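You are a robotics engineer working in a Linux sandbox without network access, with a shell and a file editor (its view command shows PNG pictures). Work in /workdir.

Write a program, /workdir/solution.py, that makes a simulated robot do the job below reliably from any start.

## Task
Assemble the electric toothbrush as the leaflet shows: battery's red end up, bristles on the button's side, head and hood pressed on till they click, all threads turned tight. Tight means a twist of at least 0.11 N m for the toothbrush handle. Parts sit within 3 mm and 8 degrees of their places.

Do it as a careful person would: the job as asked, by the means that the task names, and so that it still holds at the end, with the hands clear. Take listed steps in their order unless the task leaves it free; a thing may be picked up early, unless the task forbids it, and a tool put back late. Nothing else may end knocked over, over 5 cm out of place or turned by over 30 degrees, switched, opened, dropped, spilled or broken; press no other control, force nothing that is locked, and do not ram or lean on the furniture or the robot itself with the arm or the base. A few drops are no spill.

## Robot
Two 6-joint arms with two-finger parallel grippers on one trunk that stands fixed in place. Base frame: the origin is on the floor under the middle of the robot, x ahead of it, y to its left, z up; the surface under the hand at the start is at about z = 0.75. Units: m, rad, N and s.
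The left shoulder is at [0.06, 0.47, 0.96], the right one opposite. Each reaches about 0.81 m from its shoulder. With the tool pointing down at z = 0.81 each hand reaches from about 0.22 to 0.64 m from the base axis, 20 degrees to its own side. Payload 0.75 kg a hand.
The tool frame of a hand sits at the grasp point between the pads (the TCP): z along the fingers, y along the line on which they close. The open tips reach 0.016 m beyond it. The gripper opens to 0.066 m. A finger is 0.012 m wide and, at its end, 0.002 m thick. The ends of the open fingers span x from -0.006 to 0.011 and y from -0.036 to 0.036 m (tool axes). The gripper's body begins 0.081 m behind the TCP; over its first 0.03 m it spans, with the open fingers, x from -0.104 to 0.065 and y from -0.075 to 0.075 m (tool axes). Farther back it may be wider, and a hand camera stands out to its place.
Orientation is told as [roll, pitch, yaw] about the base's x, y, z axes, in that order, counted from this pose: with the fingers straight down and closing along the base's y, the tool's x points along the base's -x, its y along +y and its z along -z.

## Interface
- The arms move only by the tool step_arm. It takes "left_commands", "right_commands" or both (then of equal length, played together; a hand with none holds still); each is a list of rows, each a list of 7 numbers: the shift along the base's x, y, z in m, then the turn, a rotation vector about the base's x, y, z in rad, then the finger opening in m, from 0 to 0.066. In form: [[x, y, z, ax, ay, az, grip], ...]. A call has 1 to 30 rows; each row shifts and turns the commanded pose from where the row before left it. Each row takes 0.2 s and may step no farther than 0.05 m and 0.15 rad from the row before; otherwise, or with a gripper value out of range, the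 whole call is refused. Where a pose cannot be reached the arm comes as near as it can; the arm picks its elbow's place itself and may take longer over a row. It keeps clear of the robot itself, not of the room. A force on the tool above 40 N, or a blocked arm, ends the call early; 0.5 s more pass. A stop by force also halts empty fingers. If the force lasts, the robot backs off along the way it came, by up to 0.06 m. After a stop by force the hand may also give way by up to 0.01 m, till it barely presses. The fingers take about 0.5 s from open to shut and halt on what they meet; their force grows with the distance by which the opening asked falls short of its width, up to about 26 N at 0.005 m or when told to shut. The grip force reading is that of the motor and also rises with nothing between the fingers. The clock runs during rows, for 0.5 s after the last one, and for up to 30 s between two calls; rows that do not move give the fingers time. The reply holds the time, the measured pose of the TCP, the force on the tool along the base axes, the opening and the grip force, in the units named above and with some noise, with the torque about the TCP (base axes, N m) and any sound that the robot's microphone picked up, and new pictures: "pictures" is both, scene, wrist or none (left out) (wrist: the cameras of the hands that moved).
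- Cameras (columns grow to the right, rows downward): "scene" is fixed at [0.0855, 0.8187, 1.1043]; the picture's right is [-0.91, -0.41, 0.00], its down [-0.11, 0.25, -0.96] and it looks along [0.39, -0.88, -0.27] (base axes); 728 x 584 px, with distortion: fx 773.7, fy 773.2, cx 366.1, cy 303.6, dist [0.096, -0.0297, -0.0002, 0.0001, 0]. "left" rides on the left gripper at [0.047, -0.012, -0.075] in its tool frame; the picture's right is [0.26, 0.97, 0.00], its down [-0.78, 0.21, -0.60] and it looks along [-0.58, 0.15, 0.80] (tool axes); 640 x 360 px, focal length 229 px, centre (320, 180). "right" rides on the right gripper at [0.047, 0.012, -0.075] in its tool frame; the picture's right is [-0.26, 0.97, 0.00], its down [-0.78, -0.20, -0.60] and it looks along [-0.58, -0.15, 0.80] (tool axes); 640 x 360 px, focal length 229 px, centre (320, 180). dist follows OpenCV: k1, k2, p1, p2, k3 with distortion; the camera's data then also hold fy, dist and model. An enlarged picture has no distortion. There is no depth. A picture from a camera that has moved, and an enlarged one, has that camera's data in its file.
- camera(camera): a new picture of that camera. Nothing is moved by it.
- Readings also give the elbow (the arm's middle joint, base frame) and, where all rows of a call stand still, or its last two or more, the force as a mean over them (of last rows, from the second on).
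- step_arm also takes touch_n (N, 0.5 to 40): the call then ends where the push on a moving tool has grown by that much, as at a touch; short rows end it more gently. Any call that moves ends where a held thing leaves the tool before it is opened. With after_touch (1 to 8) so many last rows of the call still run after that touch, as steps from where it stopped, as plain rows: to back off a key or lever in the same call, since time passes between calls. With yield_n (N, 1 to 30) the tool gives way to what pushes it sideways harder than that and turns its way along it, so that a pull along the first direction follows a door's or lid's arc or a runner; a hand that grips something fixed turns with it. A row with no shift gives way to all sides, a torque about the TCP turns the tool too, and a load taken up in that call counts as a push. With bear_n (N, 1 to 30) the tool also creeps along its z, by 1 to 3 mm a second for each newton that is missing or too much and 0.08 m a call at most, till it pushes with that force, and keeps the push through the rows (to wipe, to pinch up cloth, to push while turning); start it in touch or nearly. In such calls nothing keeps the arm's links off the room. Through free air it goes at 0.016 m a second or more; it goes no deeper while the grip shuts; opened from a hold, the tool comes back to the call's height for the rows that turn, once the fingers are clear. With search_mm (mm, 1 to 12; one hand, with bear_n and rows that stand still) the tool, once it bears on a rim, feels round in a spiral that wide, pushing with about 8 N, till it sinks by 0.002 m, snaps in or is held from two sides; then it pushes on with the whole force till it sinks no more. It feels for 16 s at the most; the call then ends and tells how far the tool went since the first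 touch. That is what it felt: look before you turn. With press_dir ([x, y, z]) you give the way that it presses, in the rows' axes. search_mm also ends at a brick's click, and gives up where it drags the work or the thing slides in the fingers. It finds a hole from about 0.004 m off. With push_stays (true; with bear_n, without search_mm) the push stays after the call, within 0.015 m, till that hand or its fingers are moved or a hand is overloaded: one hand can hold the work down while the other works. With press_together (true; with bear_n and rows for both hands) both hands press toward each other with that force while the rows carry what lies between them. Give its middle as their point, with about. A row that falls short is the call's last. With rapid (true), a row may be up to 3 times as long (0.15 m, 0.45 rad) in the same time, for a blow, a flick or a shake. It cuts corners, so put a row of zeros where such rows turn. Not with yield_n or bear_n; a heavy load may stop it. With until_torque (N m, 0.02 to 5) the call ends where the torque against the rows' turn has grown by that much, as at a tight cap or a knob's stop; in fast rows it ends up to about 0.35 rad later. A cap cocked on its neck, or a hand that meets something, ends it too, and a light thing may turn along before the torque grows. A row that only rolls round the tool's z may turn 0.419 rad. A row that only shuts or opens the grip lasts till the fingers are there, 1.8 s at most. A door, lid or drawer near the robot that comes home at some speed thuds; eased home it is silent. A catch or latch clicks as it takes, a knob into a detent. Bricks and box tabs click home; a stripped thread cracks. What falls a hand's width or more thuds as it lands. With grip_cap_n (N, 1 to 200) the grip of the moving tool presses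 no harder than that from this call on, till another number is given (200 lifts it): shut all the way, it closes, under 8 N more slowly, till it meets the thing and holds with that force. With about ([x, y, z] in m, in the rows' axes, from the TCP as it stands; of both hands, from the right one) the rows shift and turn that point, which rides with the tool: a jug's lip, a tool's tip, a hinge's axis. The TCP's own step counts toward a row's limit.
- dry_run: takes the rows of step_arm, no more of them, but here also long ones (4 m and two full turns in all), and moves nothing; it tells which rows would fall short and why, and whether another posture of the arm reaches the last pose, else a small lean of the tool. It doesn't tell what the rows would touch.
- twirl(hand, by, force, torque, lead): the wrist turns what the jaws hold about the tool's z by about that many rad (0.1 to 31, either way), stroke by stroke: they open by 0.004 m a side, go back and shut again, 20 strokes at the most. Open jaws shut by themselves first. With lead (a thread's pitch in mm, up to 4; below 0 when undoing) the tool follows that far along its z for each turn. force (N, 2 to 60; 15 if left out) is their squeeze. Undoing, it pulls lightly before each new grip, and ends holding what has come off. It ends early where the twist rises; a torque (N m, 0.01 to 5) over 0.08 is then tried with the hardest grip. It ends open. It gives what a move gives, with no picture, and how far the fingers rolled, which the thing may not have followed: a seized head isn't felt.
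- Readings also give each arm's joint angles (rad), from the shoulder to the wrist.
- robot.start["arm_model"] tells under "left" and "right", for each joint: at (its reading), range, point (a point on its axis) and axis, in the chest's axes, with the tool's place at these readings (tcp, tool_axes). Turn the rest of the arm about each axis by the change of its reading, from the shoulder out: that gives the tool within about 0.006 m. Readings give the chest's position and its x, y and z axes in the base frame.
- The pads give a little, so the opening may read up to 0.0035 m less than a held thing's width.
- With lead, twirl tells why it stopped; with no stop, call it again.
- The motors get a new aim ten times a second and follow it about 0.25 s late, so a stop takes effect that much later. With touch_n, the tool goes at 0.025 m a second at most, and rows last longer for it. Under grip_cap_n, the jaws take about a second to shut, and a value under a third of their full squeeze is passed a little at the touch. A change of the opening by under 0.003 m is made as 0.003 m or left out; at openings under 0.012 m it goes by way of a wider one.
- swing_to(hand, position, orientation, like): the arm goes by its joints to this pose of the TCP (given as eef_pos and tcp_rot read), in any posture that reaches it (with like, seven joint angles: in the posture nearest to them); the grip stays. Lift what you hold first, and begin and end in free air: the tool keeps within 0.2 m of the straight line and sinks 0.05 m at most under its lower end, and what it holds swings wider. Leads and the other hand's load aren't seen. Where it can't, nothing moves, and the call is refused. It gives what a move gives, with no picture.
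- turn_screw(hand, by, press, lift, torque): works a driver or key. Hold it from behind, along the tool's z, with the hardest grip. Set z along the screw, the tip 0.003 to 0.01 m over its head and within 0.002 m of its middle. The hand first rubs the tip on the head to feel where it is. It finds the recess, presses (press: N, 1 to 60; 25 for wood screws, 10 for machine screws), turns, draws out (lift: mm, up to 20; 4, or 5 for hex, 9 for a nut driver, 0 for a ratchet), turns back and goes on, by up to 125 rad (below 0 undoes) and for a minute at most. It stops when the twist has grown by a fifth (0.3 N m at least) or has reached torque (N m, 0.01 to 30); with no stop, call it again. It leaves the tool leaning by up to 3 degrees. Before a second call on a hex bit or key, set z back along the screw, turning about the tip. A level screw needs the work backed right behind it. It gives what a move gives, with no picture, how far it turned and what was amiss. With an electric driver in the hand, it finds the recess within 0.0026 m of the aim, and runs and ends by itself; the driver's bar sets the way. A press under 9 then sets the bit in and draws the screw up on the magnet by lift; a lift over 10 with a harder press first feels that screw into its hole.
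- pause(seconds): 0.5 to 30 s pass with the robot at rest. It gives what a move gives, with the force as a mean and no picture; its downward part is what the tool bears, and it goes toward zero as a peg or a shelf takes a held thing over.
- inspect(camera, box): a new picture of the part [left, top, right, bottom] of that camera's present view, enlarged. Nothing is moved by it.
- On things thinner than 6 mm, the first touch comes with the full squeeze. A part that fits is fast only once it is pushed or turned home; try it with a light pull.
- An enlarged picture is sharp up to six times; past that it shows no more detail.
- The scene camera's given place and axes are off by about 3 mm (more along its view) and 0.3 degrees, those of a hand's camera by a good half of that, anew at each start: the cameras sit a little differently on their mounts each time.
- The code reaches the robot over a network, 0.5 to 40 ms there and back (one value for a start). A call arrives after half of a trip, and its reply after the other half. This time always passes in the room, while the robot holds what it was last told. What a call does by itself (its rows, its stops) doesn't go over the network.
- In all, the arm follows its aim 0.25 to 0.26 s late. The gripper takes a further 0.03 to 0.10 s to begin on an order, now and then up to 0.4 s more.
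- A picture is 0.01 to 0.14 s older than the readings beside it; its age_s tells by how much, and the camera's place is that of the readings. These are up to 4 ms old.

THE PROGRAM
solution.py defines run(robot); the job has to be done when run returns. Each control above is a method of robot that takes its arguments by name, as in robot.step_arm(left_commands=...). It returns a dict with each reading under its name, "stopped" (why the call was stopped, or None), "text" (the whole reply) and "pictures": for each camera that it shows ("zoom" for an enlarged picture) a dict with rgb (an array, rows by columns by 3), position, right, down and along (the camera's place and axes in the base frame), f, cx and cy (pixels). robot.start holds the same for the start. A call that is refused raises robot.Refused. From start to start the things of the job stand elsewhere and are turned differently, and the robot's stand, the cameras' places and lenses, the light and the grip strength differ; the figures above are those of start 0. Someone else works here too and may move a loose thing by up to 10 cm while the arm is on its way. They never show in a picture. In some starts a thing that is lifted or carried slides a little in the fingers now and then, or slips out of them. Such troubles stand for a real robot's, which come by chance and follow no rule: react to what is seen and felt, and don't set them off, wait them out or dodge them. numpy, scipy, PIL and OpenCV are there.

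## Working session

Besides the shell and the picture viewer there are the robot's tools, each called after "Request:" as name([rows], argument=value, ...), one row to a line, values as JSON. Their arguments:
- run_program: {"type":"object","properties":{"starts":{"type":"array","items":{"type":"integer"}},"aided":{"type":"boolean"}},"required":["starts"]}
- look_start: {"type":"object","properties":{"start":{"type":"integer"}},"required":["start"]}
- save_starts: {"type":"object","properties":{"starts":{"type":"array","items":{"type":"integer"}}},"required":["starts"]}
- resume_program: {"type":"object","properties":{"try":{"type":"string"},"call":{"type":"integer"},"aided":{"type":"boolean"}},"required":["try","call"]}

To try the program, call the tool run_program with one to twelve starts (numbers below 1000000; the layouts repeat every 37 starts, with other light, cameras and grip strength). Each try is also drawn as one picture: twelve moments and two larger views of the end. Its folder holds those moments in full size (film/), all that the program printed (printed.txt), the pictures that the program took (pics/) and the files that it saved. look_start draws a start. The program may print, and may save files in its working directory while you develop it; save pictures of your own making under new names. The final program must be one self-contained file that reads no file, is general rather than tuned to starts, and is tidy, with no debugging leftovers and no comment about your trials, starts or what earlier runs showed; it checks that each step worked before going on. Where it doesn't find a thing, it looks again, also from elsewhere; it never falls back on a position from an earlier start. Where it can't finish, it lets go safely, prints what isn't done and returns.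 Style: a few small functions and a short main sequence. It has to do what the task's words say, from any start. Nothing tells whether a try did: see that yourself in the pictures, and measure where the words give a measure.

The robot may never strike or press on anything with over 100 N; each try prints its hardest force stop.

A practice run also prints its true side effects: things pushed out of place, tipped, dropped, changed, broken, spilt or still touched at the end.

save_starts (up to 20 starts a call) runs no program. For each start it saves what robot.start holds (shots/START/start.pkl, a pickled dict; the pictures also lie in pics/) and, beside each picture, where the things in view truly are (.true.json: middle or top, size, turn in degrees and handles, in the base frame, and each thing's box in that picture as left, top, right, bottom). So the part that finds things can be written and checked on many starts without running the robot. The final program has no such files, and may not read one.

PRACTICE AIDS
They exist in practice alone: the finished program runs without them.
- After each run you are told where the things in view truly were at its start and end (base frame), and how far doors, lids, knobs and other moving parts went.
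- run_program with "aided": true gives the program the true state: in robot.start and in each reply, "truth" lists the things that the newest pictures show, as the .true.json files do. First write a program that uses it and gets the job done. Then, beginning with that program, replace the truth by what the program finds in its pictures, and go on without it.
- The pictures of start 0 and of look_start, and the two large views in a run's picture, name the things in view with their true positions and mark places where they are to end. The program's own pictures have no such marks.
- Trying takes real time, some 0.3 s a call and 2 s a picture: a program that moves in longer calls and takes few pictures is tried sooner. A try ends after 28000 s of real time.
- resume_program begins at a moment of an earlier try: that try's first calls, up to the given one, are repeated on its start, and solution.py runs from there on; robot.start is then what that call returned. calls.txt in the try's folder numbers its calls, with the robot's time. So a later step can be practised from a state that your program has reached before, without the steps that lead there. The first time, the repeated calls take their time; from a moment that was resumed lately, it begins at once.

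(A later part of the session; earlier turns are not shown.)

```bash
cd /workdir && cat src/f_bench.py src/g_find.py src/h_survey.py
```

```text
# ------------------------------------------------- the bench and ways over it

BOARDS = ("battery board", "head board")
LANDMARKS = ("leaflet", *BOARDS)
STAND = [(pose((0, 0, 0.6)), np.array([0.19, 0.7, 0.24]), 0)] + [
    (pose((0.06, y, 0.9)), Z * 0.1, 0.09) for y in (0.47, -0.47)]
PARKED = np.array([0.35, -0.35, 1.75, 0, 1.5, 0.35])
SIGHT = unit([-0.18, 0, 1])


def distance(solids, points):
    """How far each point is from the nearest solid."""
    least = np.full(points.shape[:-1], np.inf)
    for T, half, radius in solids:
        a, b, c = np.moveaxis(np.abs((points - T[:3, 3]) @ T[:3, :3]) - half, -1, 0)
        side = np.hypot(np.maximum(a, 0), np.maximum(b, 0)) + np.minimum(np.maximum(a, b), 0) - radius
        least = np.minimum(least, np.hypot(np.maximum(side, 0), np.maximum(c, 0)) + np.minimum(np.maximum(side, c), 0))
    return least


def core(shape, count=7):
    """Points on a part's axis, from end to end."""
    return np.linspace(0, shape.height, count)[:, None] * Z


def envelope(shape, T, low=0, high=np.inf):
    """Points round a part, between two heights."""
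    heights = np.linspace(max(low, 0), min(high, shape.height), 3)[:, None, None]
    return place(T, (heights * Z + shape.radius * 1.1 * heading(np.arange(6) * np.pi / 3)).reshape(-1, 3))


def awkwardness(q):
    """A cost for postures near the joints' limits, a stretched elbow or a straight wrist; inf beyond them."""
    cost = (0.3 * q[..., 3] ** 2 + 0.03 * q[..., 5] ** 2 + 8 * np.maximum(0.7 - np.abs(q[..., 4]), 0) ** 2
            + 2 * np.maximum(1.0 - q[..., 2], 0) ** 2)
    allowed = ((q > LOW + 0.1) & (q < HIGH - 0.1)).all(-1) & (q[..., 2] > 0.55) & (np.abs(q[..., 4]) > 0.25)
    return np.where(allowed, cost, np.inf)


def postures(arm, T):
    """The easier of the two postures for each true pose, and its cost."""
    q = np.stack([arm.reach(T, bend) for bend in (1, -1)])
    cost = awkwardness(q)
    return np.where((cost[0] <= cost[1])[..., None], *q), cost.min(0)


class Bench:
    """The arms and what is known of the things before them."""

    def __init__(self, robot):
        self.robot = robot
        self.arms = [Arm(robot, "left", -1), Arm(robot, "right", 1)]
        self.shapes, self.at, self.scene_fix = dict(SHAPES), {}, pose()
        self.built, self.unexplored, self.mishaps = {"foot": 0}, 0.1, 0

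    def note_seat(self, name, height):
        """Count a part as belonging to the toothbrush, which goes by the foot's name, at this height (mm)."""
        self.built[name] = height
        members = [(SHAPES[part], lift(z)) for part, z in self.built.items() if part != "battery" or name == part]
        self.shapes["foot"] = Group(members, max(T[2, 3] + shape.height for shape, T in members) / MM, 17.45)

    def holder(self, name):
        return next((arm for arm in self.arms if arm.load == name), None)

    def free_arms(self):
        return [arm for arm in self.arms if not arm.load]

    def other(self, arm):
        return self.arms[arm is self.arms[0]]

    def group(self, names):
        return Group([(self.shapes[name], T) for name, T in self.at.items() if name in names])

    def inside(self, points):
        """How far each point is inside the space before the robot and the leaflet, where no walls or clutter are."""
        near_robot = np.maximum(0.55 - np.abs(points[..., 1]), 0.19 - points[..., 0])
        x, y, _ = np.moveaxis(place(inv(self.at.get("leaflet", pose(X, spin(Z, -np.pi / 2)))), points), -1, 0)
        return np.minimum(np.maximum(near_robot, 0.55 - np.abs(x)), 0.13 - y)

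    def room(self, points, skip=()):
        """How far each point is from the things, and from the desk with the unexplored height over it."""
        solids = STAND + self.group(set(self.at) - set(skip)).solids
        return np.min([distance(solids, points), points[..., 2] - DESK - self.unexplored, self.inside(points)], 0)

    def clearance(self, arm, q, gap, skip=()):
        """How far the arm is from all things in each posture; its body is counted a little larger."""
        centres, radii = arm.balls(q, gap)
        return (self.room(centres, skip) - radii - np.clip(radii - 8 * MM, 0, 4 * MM)).min(-1)

    def leeway(self, arm, q):
        """The clearance with the arm's load and the other arm counted in."""
        least = self.clearance(arm, q, arm.gap)
        if arm.load:
            shape = self.shapes[arm.load]
            axis = place(arm.model(q) @ arm.tweak @ arm.hold, core(shape))
            least = np.minimum(least, self.room(axis).min(-1) - shape.radius)
        return np.minimum(least, self.between_arms(arm, q))

    def between_arms(self, arm, q):
        other = self.other(arm)
        (mine, r), (theirs, s) = arm.balls(q, arm.gap), other.balls(other.q, other.gap)
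        return (norm(mine[..., r > 0.012, None, :] - theirs[s > 0.012]) - s[s > 0.012] - r[r > 0.012, None]).min(
            (-1, -2)) - 0.03

    def route(self, arm, goal):
        """Postures that lead to the goal by the lowest clear way, or None."""
        ends = np.array([arm.q, goal])
        tools, spare = arm.model(ends), self.leeway(arm, ends)

        def clear(a, b):
            q = np.linspace(a, b, int(np.abs(a - b).max() / 0.035) + 3)
            away = norm(arm.model(q)[:, None, :3, 3] - tools[:, :3, 3])
            return (self.leeway(arm, q) > np.minimum((spare - 2 * MM + 0.2 * away).min(1), 20 * MM)).all()

        def detours(q, T):
            inward = unit(across(arm.shoulder - T[:3, 3], Z))
            steps = np.array([Z * up + inward * back for up in (0.03, 0.06, 0.1, 0.15, 0.22) for back in (0, 0.06, 0.15)])
            ways = zip(norm(steps), arm.reach(moved(T, steps), np.sign(q[4])))
            return [(0, q)] + [(c, w) for c, w in ways if np.isfinite(awkwardness(w)) and clear(q, w)]

        if self.between_arms(arm, goal) < 0:
            return None
        if clear(*ends):
            return [goal]
        outs, ins = (detours(q, T) for q, T in zip(ends, tools))
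        for _, a, b in sorted(((c + d, a, b) for c, a in outs for d, b in ins), key=lambda way: way[0]):
            if clear(a, b):
                return [q for q in (a, b) if np.abs(q - ends).max(1).min() > 0] + [goal]

    def travel(self, arm, goal):
        if np.isnan(goal).any():
            raise Mishap(f"the {arm.side} arm does not reach there")
        way = self.route(arm, goal)
        if way is None and np.abs(self.other(arm).q - PARKED).max() > 0.1 and goal is not PARKED:
            self.travel(self.other(arm), PARKED)
            way = self.route(arm, goal)
        if way is None:
            raise Mishap(f"the {arm.side} arm has no clear way")
        for q in way:
            before = arm.q
            try:
                arm.swing(q)
            except Halt:
                arm.steer(arm.lead(arm.q + np.clip(before - arm.q, -0.25, 0.25), arm.q))
                raise

    def area(self, step):
        """A grid over the desk in front of the leaflet and beside it."""
        grid = np.mgrid[-0.46:0.46:step, -0.34:0:step, :1].reshape(3, -1).T
        points = place(self.at["leaflet"], grid)
        return points[distance(self.group(["leaflet"]).solids, points + Z * 5 * MM) > 3 * MM]

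    def viewpoints(self, arm, points, near, far, count=600):
        """Clear postures from which the hand's camera sees one of the points above its fingers, and their costs."""
        point = RNG.choice(np.reshape(points, (-1, 3)), count)
        swing, tilt, roll, away = RNG.uniform((-1.2, -0.2, -np.pi, near), (1.2, 1.5, np.pi, far), (count, 4)).T
        R = spin(Z, bearing(point - arm.shoulder) + swing) @ spin(Y, -tilt) @ TOOL_DOWN @ spin(Z, roll)
        sight = unit(SIGHT + RNG.normal(size=(count, 3)) * 0.07) * away[:, None]
        q, cost = postures(arm, pose(point, R) @ pose(-arm.mount[:3, 3] - sight))
        q, cost = q[cost < 2], cost[cost < 2]
        clear = self.clearance(arm, q, WIDE) > 0.025
        return q[clear], cost[clear]

    def in_sight(self, arm, eyes, point, skip):
        """Whether nothing but the skipped things lies between the point and each eye."""
        line = point + np.linspace(0.08, 1, 24)[:, None] * (eyes[:, None] - point)
        other = self.other(arm)
        centres, radii = other.balls(other.q, other.gap)
        return (self.room(line, skip) > MM).all(1) & (norm(line[:, :, None] - centres) > radii).all((1, 2))

    def watch(self, arm, region, near, far, merit, skip):
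        """Bring the hand's camera to where it sees a region of points from the direction of most merit."""
        point = region.mean(0)
        q, cost = self.viewpoints(arm, point, near, far, 3000)
        tools = arm.model(q)
        eyes = place(tools, arm.mount[:3, 3])
        shown = arm.lens.pixels(arm.lens.project(place(inv(tools), region)))[2].mean(1)
        cost += 0.2 * np.abs(q - arm.q).max(1) - merit(eyes - point) - 4 * shown
        cost += 2 * ~self.in_sight(arm, eyes, point, skip) + 10 * (self.between_arms(arm, q) < 0.02)
        self.travel_to_any(arm, q[np.argsort(cost)[:4]])

    def travel_to_any(self, arm, goals):
        for goal in goals:
            try:
                return self.travel(arm, goal)
            except Halt:
                raise
            except Mishap:
                pass
        raise Mishap(f"the {arm.side} arm found no place to look from")

    # Pictures

    def picture(self, arm=None, region=None):
        """A view from a hand's camera, or the scene camera; enlarged to a region of points, or None if it misses it."""
        camera = arm.side if arm else "scene"
        if region is None:
            view = View(self.robot.camera(camera=camera)["pictures"][camera])
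        else:
            lens, in_hand = arm.lens, place(inv(arm.T), region)
            uv = np.clip(lens.project(in_hand), 0, lens.size)
            if lens.depth(in_hand).max() < 0 or np.ptp(uv, axis=0).min() == 0:
                return None
            half = lens.size / 2 * np.clip(((np.ptp(uv, axis=0) + 10) / lens.size).max(), 1 / 6, 1)
            middle = np.clip((uv.min(0) + uv.max(0)) / 2, half, lens.size - half)
            box = np.rint(np.r_[middle - half, middle + half]).astype(int).tolist()
            view = View(self.robot.inspect(camera=camera, box=box)["pictures"]["zoom"], arm.white)
        if arm:
            arm.place_camera(view)
        else:
            view.told = view.T
            view.T = view.expected = self.scene_fix @ view.T
        self.cover_arms(view, arm, np.inf if region is None else view.depth(region.mean(0)))
        return view

    def cover_arms(self, view, owner, depth):
        ring = heading(np.arange(10) * np.pi / 5) @ view.T[:3, :3].T
        for arm in self.arms:
            if arm is owner:
                hulls = arm.finger_hulls(view.T @ inv(arm.mount))
            else:
                hulls = [c + r * ring for c, r in zip(*arm.balls(arm.q, arm.gap)) if r > 15 * MM] + arm.finger_hulls(arm.T)
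                hulls = [hull for hull in hulls if view.depth(hull.mean(0)) < depth]
            for hull in hulls:
                view.cover(hull)


# ----------------------------------------------------------- finding things

TEAL, WOOD, ORANGE, RED = (0.64, -0.3, 0.01), (0.81, 0.11, 0.15), (0.65, 0.28, 0.21), (0.65, 0.38, 0.04)
PINE, BLACK = (0.55, -0.17, 0), (0.48, 0.01, 0.02)
WHITE, IVORY, GLASS = (1, 0.01, 0.03), (0.88, 0.04, 0.05), (0.89, -0.04, 0.03)
# Where a thing has which tone: a point (mm), how far out from it toward the eye, and the tone.
SWATCHES = {
    "leaflet": [((x, -94 + up / 2, 3 + up * 0.866), 0, tone) for x, up, tone in (
        (-165, 165, TEAL), (-135, 165, TEAL), (-150, 190, TEAL), (109, 63, PINE), (191, 63, PINE), (150, 22, PINE),
        (150, 104, PINE), (-180, 50, WHITE), (-80, 50, WHITE), (20, 160, WHITE), (120, 220, WHITE))],
    "battery board": [((x, y, 8), 0, WOOD) for x in (-55, 0, 55) for y in (-25, 25)],
    "head board": [((x, y, 8), 0, WOOD) for x in (-80, -25, 25, 80) for y in (-25, 25)],
    "foot": [((0, 0, z), 15.5, TEAL) for z in (8, 16)],
    "battery": [((0, 0, 8), 7, BLACK), ((0, 0, 24), 7, BLACK), ((0, 0, 41), 7, RED), ((0, 0, 45), 7, RED)],
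    "handle": [((0, 0, z), 13, WHITE) for z in (10, 35, 68)],
    "ring": [((0, 0, z), 8, ORANGE) for z in (3, 6)],
    "head": [((0, 0, 8), 6, IVORY), ((0, 0, 20), 4, IVORY), ((0, -3, 55), 3, (0.78, -0.07, -0.04))],
    "hood": [((0, 0, z), 12, GLASS) for z in (12, 42, 72)],
}
HOMES = {"battery": ("battery board", (-35, 0, 8)), "handle": ("battery board", (35, 0, 8)),
         "ring": ("head board", (-60, 0, 16)), "head": ("head board", (0, 0, 8)), "hood": ("head board", (60, 0, 8))}


def likeness(views, name, poses):
    """How well the pictures' colours suit the thing at each pose, from 0 to 1."""
    total = count = 0
    for view in views:
        for point, radius, tone in SWATCHES[name]:
            point = place(poses, np.array(point) * MM)
            point = point + radius * MM * unit(across(view.T[:3, 3] - point, poses[:, :3, 2]))
            u, v, seen = view.pixels(view.project(point))
            total = total + seen * np.exp(-0.5 * norm((view.tone[v, u] - tone) / (0.22, 0.09, 0.07)) ** 2)
            count = count + seen
    return total / (count + 0.5)


def ground(bench, points):
    """The points set down on the desk, or on the board that is there."""
    planks = [bench.group([name]).solids[0] for name in BOARDS if name in bench.at]
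    flat = points * (1, 1, 0) + Z * DESK
    return flat + Z * 8 * MM * (distance(planks, flat + Z * 7 * MM) < MM)[..., None]


def home(bench, name):
    board, point = HOMES[name]
    return bench.at[board] @ pose(np.array(point) * MM)


def at_home(bench, name, T):
    return T[2, 2] > 0.9 and norm((spot(T) - spot(home(bench, name)))[:2]) < 12 * MM


def standing(bench, name, points):
    if name == "leaflet":
        return pose(points[:, None], spin(Z, np.arange(-114, -65, 3) * DEG)).reshape(-1, 4, 4)
    if name in LANDMARKS:
        return pose(points[:, None], spin(Z, np.arange(0, 360, 6) * DEG)).reshape(-1, 4, 4)
    return pose(ground(bench, points))


def lying(bench, name, points):
    shape = SHAPES[name]
    half = heading(np.arange(0, 360, 10) * DEG) * shape.height / 2
    middle = ground(bench, points)[:, None]
    a, b = (ground(bench, middle + side * half) for side in (-1, 1))
    for end in (a, b):
        end[..., 2] = np.maximum(end[..., 2], middle[..., 2]) + shape.radius
    return along(a, b - a).reshape(-1, 4, 4)


def busy(views, points, radius):
    """How much edge the views show round each point."""
    total = count = 0
    for view in views:
        edges = view.edge_maps(6).max(0).astype(np.float32)
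        u, v, seen = view.pixels(view.project(points))
        size = int(2 * radius * view.f / max(np.median(view.depth(points)), 0.1)) + 1
        total, count = total + cv2.blur(edges, (size, size))[v, u] * seen, count + seen
    return total / (count + 0.5)


def best_of(poses, scores, count):
    return poses[np.argsort(-scores)[:count]]


def candidates(bench, name, views, points):
    """The likeliest poses of a thing over these points of the desk, each unlike those before."""
    shape, pale = bench.shapes[name], name in ("handle", "head", "hood")
    poses = standing(bench, name, points)
    if name in HOMES:
        lively = busy(views, ground(bench, points) + Z * shape.radius, 1.3 * shape.radius)
        poses = np.concatenate([poses, lying(bench, name, best_of(points, lively, 1800))])
    others = set(bench.at) - {name} - set(BOARDS * (name not in LANDMARKS))
    poses = poses[distance(bench.group(others).solids, spot(poses, min(shape.height / 2, 0.04))) > 4 * MM]
    poses = best_of(poses, likeness(views, name, poses), len(poses) // (3 if pale else 20) + 200)
    if name == "head":
        poses = best_of(poses, rate(views, shape, poses, 8), 1000)
        poses = spun(poses[:, None], np.arange(8) * np.pi / 4).reshape(-1, 4, 4)
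    poses = best_of(poses, rate(views, shape, poses, 8) * np.sqrt(likeness(views, name, poses)), 600)
    marks = [(0, 0, 0), (0, 0, shape.height), (shape.radius * (name in LANDMARKS), 0, 0)]
    while len(poses):
        yield poses[0]
        poses = poses[norm(place(poses, marks) - place(poses[0], marks)).max(1) > max(12 * MM, shape.radius / 4)]


def resting(bench, name, T, across_mm, tilt):
    """A guess for a thing that rests near a pose."""
    shape = bench.shapes[name]
    if T[2, 2] > 0.9:
        return Guess(T, spot(T), (across_mm, across_mm, 0.3, 0.1, 0.1, tilt), shape)
    return Guess(T, spot(T, shape.height / 2), (across_mm, across_mm, 3, tilt, tilt, tilt), shape)


def find(bench, name, views, points, hints=()):
    """Scores with the poses at which the views may show a thing, the best first; the hinted poses are favoured."""
    results = []
    for k, T in enumerate([*hints, *itertools.islice(candidates(bench, name, views, points), 9)]):
        body = resting(bench, name, T, 4, 2 if name in LANDMARKS else 6)
        score = hunt(views, body, 300, 1, 5) * np.sqrt(likeness(views, name, body.T[None])[0])
        results.append((score * (1.35 if k < len(hints) else 1), body.T))
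    return sorted(results, key=lambda result: -result[0])


def places(bench, name, views, last):
    """Where a loose part may be, the likeliest first, given the pose at which it was last."""
    shape, found = SHAPES[name], []
    for score, T in find(bench, name, views, bench.area(5 * MM), [home(bench, name), *last]):
        if at_home(bench, name, T):
            T = home(bench, name)
        if score > 0.15 and all(norm(place(T, core(shape, 2)) - place(U, core(shape, 2))).max() > 0.02 for U in found):
            LOG('find', name, score, at=spot(T, shape.height / 2) * 1e3, axis=T[:3, 2])
            found.append(T)
    return found[:5]


# ------------------------------------------------------------ getting to know

def take_bearings(bench, arm):
    """A wide view, which also teaches the arm its errors if the landmarks are found in it."""
    view = bench.picture(arm)
    landmarks = bench.group(LANDMARKS + ("foot",))
    body = Guess(pose(), view.about, (1e-3,) * 6, landmarks)
    if register(view, landmarks, pose(), 2500) > 0.25:
        adjust([view], [body], (2,))
        arm.sightings = arm.sightings[-11:] + [view]
        arm.calibrate()
        arm.white = np.median([view.white for view in arm.sightings])
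        return view


def scan(bench, arm, count):
    """Go to postures that differ and that show the most of the desk, and yield at each."""
    points = bench.area(0.03)
    interest = np.exp(-(norm(points - arm.shoulder) / 0.8) ** 6) * (1 + 3 * (points[:, 0] < bench.at["leaflet"][0, 3] - 0.09))
    visited = np.empty((0, 6))
    for _ in range(count):
        q, cost = bench.viewpoints(arm, points[interest > np.median(interest)], bench.unexplored + 0.16, bench.unexplored + 0.28)
        in_hand = place(inv(arm.model(q)), points)
        shown = arm.lens.pixels(arm.lens.project(in_hand))[2] * np.minimum(0.33 / norm(in_hand - arm.mount[:3, 3]), 1) ** 2
        gain = shown @ interest
        novelty = norm((q[:, None] - visited) * (2, 1, 1, 1, 1, 0.3)).min(1, initial=1.3)
        best = np.argsort(0.5 * cost - 3 * gain / gain.max() - novelty)[:3]
        bench.travel_to_any(arm, q[best])
        interest, visited = interest * (1 - 0.7 * shown[best[0]]), np.vstack([visited, arm.q])
        yield


def grid(xs, ys, step):
    return np.mgrid[slice(*xs, step), slice(*ys, step), :1].reshape(3, -1).T + Z * DESK


def spot_landmarks(bench, views):
    """Note the leaflet, the boards and the foot where the views show them. Tells whether enough was found."""
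    before, bench.at = bench.at.get("foot", pose()), {}
    score, T = find(bench, "leaflet", views, grid((0.4, 0.85), (-0.35, 0.45), 0.011))[0]
    LOG('landmark', 'leaflet', score, at=spot(T) * 1e3)
    if score < 0.24:
        return False
    bench.at["leaflet"] = T
    pairs = itertools.product(*(find(bench, name, views, bench.area(8 * MM)) for name in BOARDS))
    pair = max(pairs, key=lambda p: p[0][0] + p[1][0] - (norm(spot(p[0][1]) - spot(p[1][1])) < 0.12))
    LOG('landmark', 'boards', [p[0] for p in pair], at=[spot(p[1]) * 1e3 for p in pair])
    bench.at.update({name: T for name, (score, T) in zip(BOARDS, pair) if score > 0.24})
    if not bench.holder("foot"):
        score, T = find(bench, "foot", views, bench.area(4 * MM))[0]
        LOG('landmark', 'foot', score, at=spot(T) * 1e3)
        if score > 0.24:
            bench.at["foot"] = pose(spot(T), before[:3, :3])
    return len(bench.at) > 2


def fit_together(bench, views):
    bodies = {name: resting(bench, name, T, 4, 1) for name, T in bench.at.items()}
    adjust(views, list(bodies.values()), (5, 4, 4, 3, 3, 2.5, 2, 2, 2))
    bench.at = {name: body.T for name, body in bodies.items()}


def draw_in(arm):
    """Bring in a hand that is out to the side, among walls and curtains: back, then round close to the shoulder."""
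    if arm.q[0] < -0.3:
        arm.glide(moved(arm.T, -X * 0.08), pace=10 * MM)
        arm.steer(*(np.array([waist, -0.53, 2.1, 0, 1.57, 1.57]) for waist in (arm.q[0], 0.5)))


def park(bench):
    for arm in bench.arms:
        bench.travel(arm, PARKED)


def survey(bench):
    """Look the bench over from several places, which also calibrates the arms. Gives the views."""
    bench.unexplored = max(0.1, bench.shapes["foot"].height)
    bench.at = {name: T for name, T in bench.at.items() if name not in HOMES}
    for arm in bench.arms:
        draw_in(arm)
    if "leaflet" not in bench.at and not spot_landmarks(bench, [bench.picture()]):
        park(bench)
        if not spot_landmarks(bench, [bench.picture()]):
            raise Mishap("the leaflet and the boards are not to be seen")
    views = []
    for arm in bench.free_arms():
        arm.fingers(WIDE)
        for _ in scan(bench, arm, 5):
            if not arm.knows_fingers:
                arm.find_fingers(bench.picture(arm, place(arm.T, FINGERTIPS)))
            views.append(take_bearings(bench, arm))
        bench.travel(arm, PARKED)
    views = [view for view in views if view] + [bench.picture()]
    fit_together(bench, views)
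    spot_landmarks(bench, views)
    if len(bench.at) + bool(bench.holder("foot")) < 4:
        raise Mishap("the leaflet, a board or the foot is not to be seen")
    fit_together(bench, views)
    bench.scene_fix = views[-1].T @ inv(views[-1].told)
    for arm in bench.arms:
        arm.calibrate()
    return views
```

```bash
cd /workdir && cat src/i_parts.py src/j_grips.py src/k_handling.py
```

```text
# ------------------------------------------------------ keeping track of parts

FAIR, CLEAR = 0.33, 0.47


def end_for_end(shape, T):
    return T @ pose(Z * shape.height, spin(X, np.pi))


def respin(views, body, span):
    """Try the head at spins up to so many degrees off, as its tufts also fit one row aside. Gives the support."""
    fits = []
    for T in spun(body.T, np.arange(-span, span + 1, 3) * DEG):
        trial = Guess(T, spot(T, 20 * MM), (0.6, 0.6, 1, 1, 1, 1), body.shape)
        fits.append((adjust(views, [trial], (5, 4, 3, 2.5, 2, 2), cameras=False)[0], trial.T))
    supports, poses = zip(*fits)
    LOG('respin', '', [max(supports), np.median(supports)], by=3 * np.argmax(supports) - span)
    if max(supports) > np.median(supports) + 0.06:
        body.T = poses[np.argmax(supports)]
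    return max(supports)


def sight(bench, arm, name):
    """Fit a resting thing in an enlarged picture. Gives the support and the view."""
    view = bench.picture(arm, envelope(bench.shapes[name], bench.at[name]))
    if view is None:
        return 0, None
    fits = []
    for across_mm, tilt in ((3, 4), (2, 10), (7, 4)):
        view.T, body = view.expected, resting(bench, name, bench.at[name], across_mm, tilt)
        support, = match([view], [body])
        if name == "head":
            support = respin([view], body, 45)
        fits.append((support * (name == "foot" or likeness([view], name, body.T[None])[0] > 0.2), body.T, view.T))
        if fits[-1][0] > CLEAR:
            break
    support, T, view.T = max(fits, key=lambda fit: fit[0])
    LOG('sight', name, view, [Guess(T, spot(T), 1, body.shape)], [fit[0] for fit in fits])
    if support > FAIR:
        bench.at[name] = T
    return support, view


def find_open_end(bench, views):
    """Fit the hood both ways round and take the better. Gives by how much it is better."""
    T, fits = bench.at["hood"], []
    for U in (T, end_for_end(SHAPES["hood"], T)):
        body = resting(bench, "hood", U, 2, 3)
        fits.append((np.mean([hunt([view], body, 1000) for view in views]), body))
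    (worse, _), (better, body) = sorted(fits, key=lambda fit: fit[0])
    adjust(views, [body], (8, 6, 4, 3, 2, 2))
    LOG('ends', 'hood', views[-1], [body], [better, worse])
    bench.at["hood"] = body.T
    return better - worse


def examine(bench, name):
    """Look closely at a loose part; at a lying hood from several sides, to tell its ends apart. Gives the support."""
    arm = min(bench.free_arms(), key=lambda arm: norm(arm.shoulder - spot(bench.at[name])))
    best, views = 0, []
    for _ in range(4):
        T = bench.at[name]
        before = [view.T[:3, 3] - spot(T) for view in views]
        bench.watch(arm, envelope(SHAPES[name], T), 0.16, 0.24, lambda d: 1.5 * norm(across(unit(d), T[:3, 2])) ** 2 + np.min(
            [angle(d, b) for b in before] + [0 * d[:, 0] + 0.8], 0) * 2, [name])
        support, view = sight(bench, arm, name)
        best, views = max(best, support), views + [view] * bool(support > FAIR)
        if name != "hood" or not views or at_home(bench, name, bench.at[name]):
            break
        if find_open_end(bench, views) > 0.035 and len(views) > 1:
            break
    return best


def search(bench, name, poses):
    """Examine these places till one clearly shows the part; else take the best, if it is fair."""
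    best, found = FAIR, {}
    for bench.at[name] in poses:
        support, T = examine(bench, name), bench.at.pop(name)
        if support > best:
            best, found = support, {name: T}
        if best > CLEAR:
            break
    bench.at.update(found)


# ------------------------------------------------- choosing grips and places

# In millimetres: where along a part it may be held, and its thickness there; how high above the desk it sits on the
# toothbrush, and the heights at which it halts on its way down. Last, the most that it is pressed with (N).
Part = namedtuple("Part", "heights thickness seat stops press")
PARTS = {"foot": Part((35,), 27, 0, (), 0),
         "battery": Part((41, 37, 12), 14.2, 6, (45, 12), 0),
         "handle": Part((30, 23, 70), 27.5, 29, (65, 44, 29.5), 0),
         "ring": Part((4.5,), 16.5, 107, (141, 122, 110), 0),
         "head": Part((20, 15), 11, 115, (141, 125), 21),
         "hood": Part((30, 38, 22, 50, 64), 24, 99, (189, 150, 118, 102.5), 27)}
TILTS = np.array([-125, -90, -70, -55, -45, -30, 0, 20, 35, 45, 55, 62, 70, 80, 90, 105, 125]) * DEG
SPINS = np.arange(48) * np.pi / 24
STAND_OFF = 60 * MM
PAD = np.array([3, 0, 9]) * MM


def opening(name, spare=12):
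    return (PARTS[name].thickness + spare) * MM


def holding(tilts, heights, depth):
    """A part's poses in the tool's frame when it is held at these tilts and heights (mm), so deep in the fingers."""
    return pose((3 * X + np.c_[depth] * Z) * MM, spin(Y, np.pi + tilts)) @ pose(-Z * np.c_[heights] * MM)


@functools.lru_cache(None)
def grips(name):
    """The part's pose in the tool's frame for each way to hold it, and the cost of each at each spin round the part."""
    shape, heights = SHAPES[name], PARTS[name].heights
    tilt, height, depth = (a.ravel() for a in np.meshgrid(TILTS, heights, (5, 9, 12)))
    holds = holding(tilt, height, depth)
    axis = place(holds, core(shape, 20))
    fits = (distance(shape.solids, place(inv(holds), HAND_BALLS[:, :3])) > HAND_BALLS[:, 3] + 3 * MM).all(1)
    fits &= ((axis[..., 2] > 22 * MM - STAND_OFF) | (np.abs(axis[..., 0]) > 30 * MM)).all(1)
    cost = np.abs(tilt - 40 * DEG) + (tilt < 0) + 0.06 * depth + 0.02 * np.abs(height - heights[0])
    cost = cost[:, None] + 0 * SPINS
    if name == "head":
        bristles = -spun(holds[:, None], -SPINS)[..., :3, 1]
        askew = angle(bristles, -holds[:, None, :3, 0])
        cost += np.where((np.abs(bristles[..., 1]) > 0.3) & (np.abs(tilt[:, None]) < 60 * DEG), np.inf, np.minimum(askew, 1.2))
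    return holds[fits], cost[fits]


def effort(bench, arm, name, tools, rise):
    """What it costs to have the tool at each of these poses, to rise from there and to draw back."""
    shape, tools = tools.shape[:-2], tools.reshape(-1, 4, 4)
    q, cost = postures(arm, tools)
    back = -tools[:, :3, 2] * STAND_OFF
    for shift, spare in ((0 * back, 0.5 * MM), (back / 3, 2 * MM), (back, 6 * MM), (0 * back + Z * rise, 2 * MM)):
        k = np.flatnonzero(cost < 8)
        if len(k):
            there = arm.reach(moved(tools[k], shift[k]), np.sign(q[k, 4]))
            room = bench.clearance(arm, there, opening(name), [name]) - spare
            cost[k] += 0.4 * awkwardness(there) + np.where(room > 0, 0.6 * np.exp(-np.abs(room) / (3 * MM)), np.inf)
            cost[k] += np.where(np.abs(there - q[k]).max(1) < 0.8, 0, np.inf)
    return np.where(cost < 8, cost, np.inf).reshape(shape)


def efforts(bench, name, T, rise=40 * MM, coarse=1):
    """The effort at a part's pose for each arm, each grip and each spin round the part."""
    tools = spun(T, SPINS[::coarse]) @ inv(grips(name)[0])[:, None]
    return np.repeat([effort(bench, arm, name, tools, rise) for arm in bench.arms], coarse, 2)


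def choose_grip(bench, name, take, put):
    """From the efforts at two places: the least cost, with its arm and the part's pose in that tool."""
    holds, liking = grips(name)
    cost = liking + take + put.min(2, keepdims=True) + RNG.random((len(holds), 1)) * min(0.3 * bench.mishaps, 0.9)
    a, h, s = np.unravel_index(cost.argmin(), cost.shape)
    return cost.min(), bench.arms[a], spun(holds[h], -SPINS[s])


def goal_on_toothbrush(bench, name):
    """Where a part is let go, and how far above that it is brought."""
    stops = PARTS[name].stops
    return bench.at["foot"] @ lift(stops[-1]), (stops[0] + 22 - stops[-1]) * MM


def surely_on_desk(bench, points, margin):
    """Whether each point lies no farther out than the boards do, by a margin."""
    frame = inv(bench.at["leaflet"])
    corners = np.vstack([place(frame @ bench.at[name], SHAPES[name].members[0][0].points) for name in BOARDS])
    x, y, _ = np.moveaxis(place(frame, points), -1, 0)
    return (y > corners[:, 1].min() + margin) & (x > corners[:, 0].min() + margin) & (x < corners[:, 0].max() - margin)


def free_points(bench, name):
    """Points that are surely on the desk, and the room round each."""
    points = bench.area(0.01)
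    points = ground(bench, points[surely_on_desk(bench, points, 15 * MM)])
    return points, distance(bench.group(set(bench.at) - {name}).solids, points + Z * 5 * MM)


def from_above(arm, points, height, roll=0):
    """The posture with the fingers straight down at a height over each point (mm), and the wrist at this roll."""
    q = arm.reach(pose(points + Z * height * MM, TOOL_DOWN), 1)
    q[..., 5] = arm.mirror * roll
    return q


def screwing_effort(arm, points):
    return sum(awkwardness(from_above(arm, points, height)) for height in (105, 165))


def choose_site(bench):
    """Where the foot should stand for the work, if it is not well enough where it is."""
    points, room = free_points(bench, "foot")
    here = spot(bench.at["foot"])
    points = np.vstack([here, points])
    room = np.r_[distance(bench.group(set(bench.at) - {"foot"}).solids, here + Z * 5 * MM), room]
    far = np.max([norm((points - arm.shoulder)[:, :2]) for arm in bench.arms], 0)
    cost = (np.min([screwing_effort(arm, points) for arm in bench.arms], 0) * 3 + 6 * np.maximum(far - 0.66, 0)
            + np.exp((35 * MM - room) / 0.01) + norm(points - here))
    best = 1 + np.where(room > 27 * MM, cost, np.inf)[1:].argmin()
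    LOG('site', '', here=here, cost=cost[0], best=points[best], there=cost[best])
    return pose(points[best]) if cost[0] > cost[best] + 0.8 else None


def resting_places(bench, name, upright, shun="foot"):
    """Poses on the bare desk from which a part is likely to be taken more easily, the most promising first."""
    shape = SHAPES[name]
    points, room = free_points(bench, name)
    solids = bench.group(set(bench.at) - {name}).solids
    if upright:
        poses = pose(points, spin(Z, -np.pi / 2))
    else:
        axes = heading(np.arange(90, 271, 30) * DEG)
        poses = along(points[:, None] + Z * shape.radius + axes * -shape.height / 2, axes).reshape(-1, 4, 4)
        poses = poses[surely_on_desk(bench, place(poses, core(shape, 2)), 0).all(1)]
    axis = place(poses, core(shape))
    room = distance(solids, axis * (1, 1, 0) + Z * (DESK + 5 * MM)).min(1) - shape.radius
    far = np.sort([norm(axis[:, 3] - arm.shoulder) for arm in bench.arms], 0)
    cost = np.exp((16 * MM - room) / 0.01) + 8 * np.maximum(far[0] - 0.52, 0) + 3 * far[1] + 0.5 * poses[:, 0, 2]
    cost += np.exp((0.055 - distance(bench.group({"foot", shun} - {name}).solids, axis[:, 3])) / 0.025)
    poses = poses[room > 4 * MM][np.argsort(cost[room > 4 * MM])]
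    while len(poses):
        yield poses[0]
        poses = poses[norm(place(poses, core(shape, 2)) - place(poses[0], core(shape, 2))).max(1) > 0.045]


def choose_stopover(bench, name, take, put=None, shun="foot"):
    """The best place at which to set a part down on its way: the cost of the harder leg, the pose, the arm and the hold."""
    best = np.inf, None, None, None
    poses = resting_places(bench, name, name in ("ring", "head"), shun)
    for count, T in zip(range(90 * int(np.isfinite(take.min()))), poses):
        between = efforts(bench, name, T, coarse=1 if name == "head" else 4)
        first, arm, hold = choose_grip(bench, name, take, between)
        onward = 0 if put is None else min(choose_grip(bench, name, between, put)[0], 6 + between.min())
        cost = max(first - 1.5, onward) + 0.01 * count
        if cost < best[0]:
            best = cost, T, arm, hold
        if best[0] < 2.2 + 0.04 * count:
            break
    return best


# --------------------------------------------------------- taking and putting

def grip_point(arm):
    """Where the held part's axis passes between the pads, in the tool's frame."""
    return spot(arm.hold, (PAD - spot(arm.hold)) @ arm.hold[:3, 2])


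def look_at(bench, arm, name):
    """See where a thing stands to this hand."""
    support, view = sight(bench, arm, name)
    if support <= FAIR:
        raise Mishap(f"the {name} is not where it was")
    arm.trust(view)
    return view


def grips_it(arm, name):
    return 0.6 * PARTS[name].thickness < arm.gap / MM < PARTS[name].thickness + 3.5


def shut_on(arm, name):
    arm.fingers(0)
    LOG('gap', name, gap=arm.gap * 1e3, force=arm.reply[arm.side + '_grasp_force'])
    if not grips_it(arm, name):
        raise Mishap(f"the fingers missed the {name}")


def pick(bench, arm, name, hold):
    """Grip a part so that it has this pose in the tool's frame."""
    T = bench.at[name] @ inv(hold)
    arm.fingers(opening(name))
    bench.travel(arm, arm.reach(T @ lift(-STAND_OFF / MM), np.sign(postures(arm, T)[0][4])))
    look_at(bench, arm, name)
    T, arm.hold = bench.at[name] @ inv(hold), hold
    arm.approach(T, grip_point(arm), T[:3, 2], 2.2 * MM)
    LOG('grasp', name, miss=arm.miss(T, grip_point(arm)) * 1e3, turn=offset(T, arm.T, T[:3, 3])[3:] / DEG)
    shut_on(arm, name)
    take_over(bench, arm, name)


def take_over(bench, arm, name):
    """Count a thing as held, midway between the fingers."""
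    H = inv(arm.T) @ bench.at.pop(name)
    arm.hold = pose(spot(H) * (1, 0, 1), arc(H[:3, 2], H[:3, 2] * (1, 0, 1)) @ H[:3, :3])
    arm.load = name


def rise(arm, by):
    arm.glide(moved(arm.T, Z * by), pace=4 * MM)


def held(bench, arm, slide):
    """A guess for the part in the hand, which may have slid by some millimetres."""
    T = arm.T @ arm.hold
    side = unit(across(arm.T[:3, 1], T[:3, 2]))
    axes = np.stack([np.cross(side, T[:3, 2]), side, T[:3, 2]], 1)
    return Guess(T, place(arm.T, grip_point(arm)), (slide, 0.7, slide, 1, 1.5 * slide, 2), bench.shapes[arm.load], axes)


def check_load(bench, arm):
    """See how the part lies in the fingers."""
    view = bench.picture(arm, envelope(bench.shapes[arm.load], arm.T @ arm.hold))
    near, far = held(bench, arm, 1.5), held(bench, arm, 5)
    support, body = max((hunt([view], near, 2000, 4, 8) + 0.04, near), (hunt([view], far, 5000, 5, 8), far),
                        key=lambda fit: fit[0])
    LOG('load', arm.load, view, [body], support, change=offset(body.T, body.expected, body.about) * np.repeat([1e3, 1 / DEG], 3))
    if support > 0.3:
        arm.hold = inv(arm.T) @ body.T


def tool_for(arm, T):
    """The tool's pose, near its present one, that has the held part at T; round parts may be spun."""
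    now = arm.T @ arm.hold
    if arm.load != "head":
        T = pose(spot(T), arc(now[:3, 2], T[:3, 2]) @ now[:3, :3])
    return T @ inv(arm.hold)


def carry(bench, arm, parts, height):
    """Bring the held part to a height over the easiest of these poses."""
    tools = parts @ inv(arm.hold)
    cost = effort(bench, arm, arm.load, tools, height)
    if np.isinf(cost.min()):
        raise Mishap(f"the {arm.load} cannot be put in its place as it is held")
    T = tools[cost.argmin()]
    bench.travel(arm, arm.reach(moved(T, Z * height), np.sign(postures(arm, T)[0][4])))
    return parts[cost.argmin()]


def let_go(arm, spare):
    """Open the fingers and draw the hand back along them."""
    arm.steer(arm.relaxed())
    arm.load = None
    arm.fingers(arm.gap + spare * MM)
    arm.glide(arm.T @ lift(-STAND_OFF / MM), pace=4 * MM)


def put_down(bench, arm, T):
    """Set the held part on the desk at T, spun as suits the arm."""
    name = arm.load
    T = carry(bench, arm, spun(T, SPINS), 40 * MM)
    check_load(bench, arm)
    view = take_bearings(bench, arm)
    if view:
        arm.trust(view)
    goal, point = T @ inv(arm.hold), grip_point(arm)
    arm.approach(moved(goal, Z * 5 * MM), point, -Z, 4 * MM)
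    arm.advance(moved(goal, -Z * 3 * MM), point, -Z, 2 * MM, give=4 * MM)
    LOG('down', name, miss=arm.miss(goal, point) * 1e3)
    bench.at[name] = T
    let_go(arm, 14)
    look_at(bench, arm, name)


def unload(bench, arm):
    """Set the held part down wherever that is easy."""
    for upright in (True, False):
        for _, T in zip(range(15), resting_places(bench, arm.load, upright)):
            if effort(bench, arm, arm.load, spun(T, SPINS) @ inv(arm.hold), 40 * MM).min() < 4:
                return put_down(bench, arm, T)
    raise Mishap(f"there is no place to put the {arm.load} down")


def move(bench, name, T, arm, hold):
    LOG('move', name, to=spot(T) * 1e3, axis=T[:3, 2], tilt=np.arctan2(-hold[0, 2], -hold[2, 2]) / DEG, left=arm.mirror < 0)
    pick(bench, arm, name, hold)
    rise(arm, 40 * MM)
    put_down(bench, arm, T)


def direct_grip(bench, name):
    """The best way to take a part to the toothbrush at once, and the efforts at both ends."""
    take, put = efforts(bench, name, bench.at[name]), efforts(bench, name, *goal_on_toothbrush(bench, name))
    return choose_grip(bench, name, take, put), take, put


def hindrances(bench, name):
    """For each other loose part, about what this one would cost without it; the least first."""
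    axis, found = place(bench.at[name], core(SHAPES[name])), []
    for other in sorted(set(bench.at) & set(HOMES) - {name}):
        apart = distance(bench.group([other]).solids, axis).min()
        T = bench.at.pop(other)
        (cost, _, _), take, _ = direct_grip(bench, name)
        bench.at[other] = T
        found.append((min(cost + 0.5, take.min() + 7 + 20 * apart, 12 + 20 * apart), other))
    return sorted(found)


def improve(bench, name, cost, take, put):
    """Move a part that is hard to get, or one that hinders it. Tells whether that was worth doing."""
    detour, *way_round = choose_stopover(bench, name, take, put)
    for promise, other in sorted([(detour + 2 * (name == "head"), name), *hindrances(bench, name)]):
        if promise < cost - 1.5:
            first, *how = (detour, *way_round) if other == name else choose_stopover(
                bench, other, efforts(bench, other, bench.at[other]), shun=name)
            if np.isfinite(first):
                move(bench, other, *how)
                return True
    return False


def plan_grip(bench, name):
    """The arm and the hold that take a part to the toothbrush; things are moved first where there is no good one."""
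    if name not in bench.at:
        raise Mishap(f"the {name} is not to be found")
    for changes_left in (3, 2, 1, 0):
        (cost, arm, hold), take, put = direct_grip(bench, name)
        LOG('grip', name, cost=min(cost, 99), tilt=np.arctan2(-hold[0, 2], -hold[2, 2]) / DEG, left=arm.mirror < 0, take=min(take.min(), 99))
        if cost < 4.5 or not (changes_left and improve(bench, name, cost, take, put)):
            break
    if np.isinf(cost):
        raise Mishap(f"the {name} cannot be brought to the toothbrush")
    return arm, hold
```

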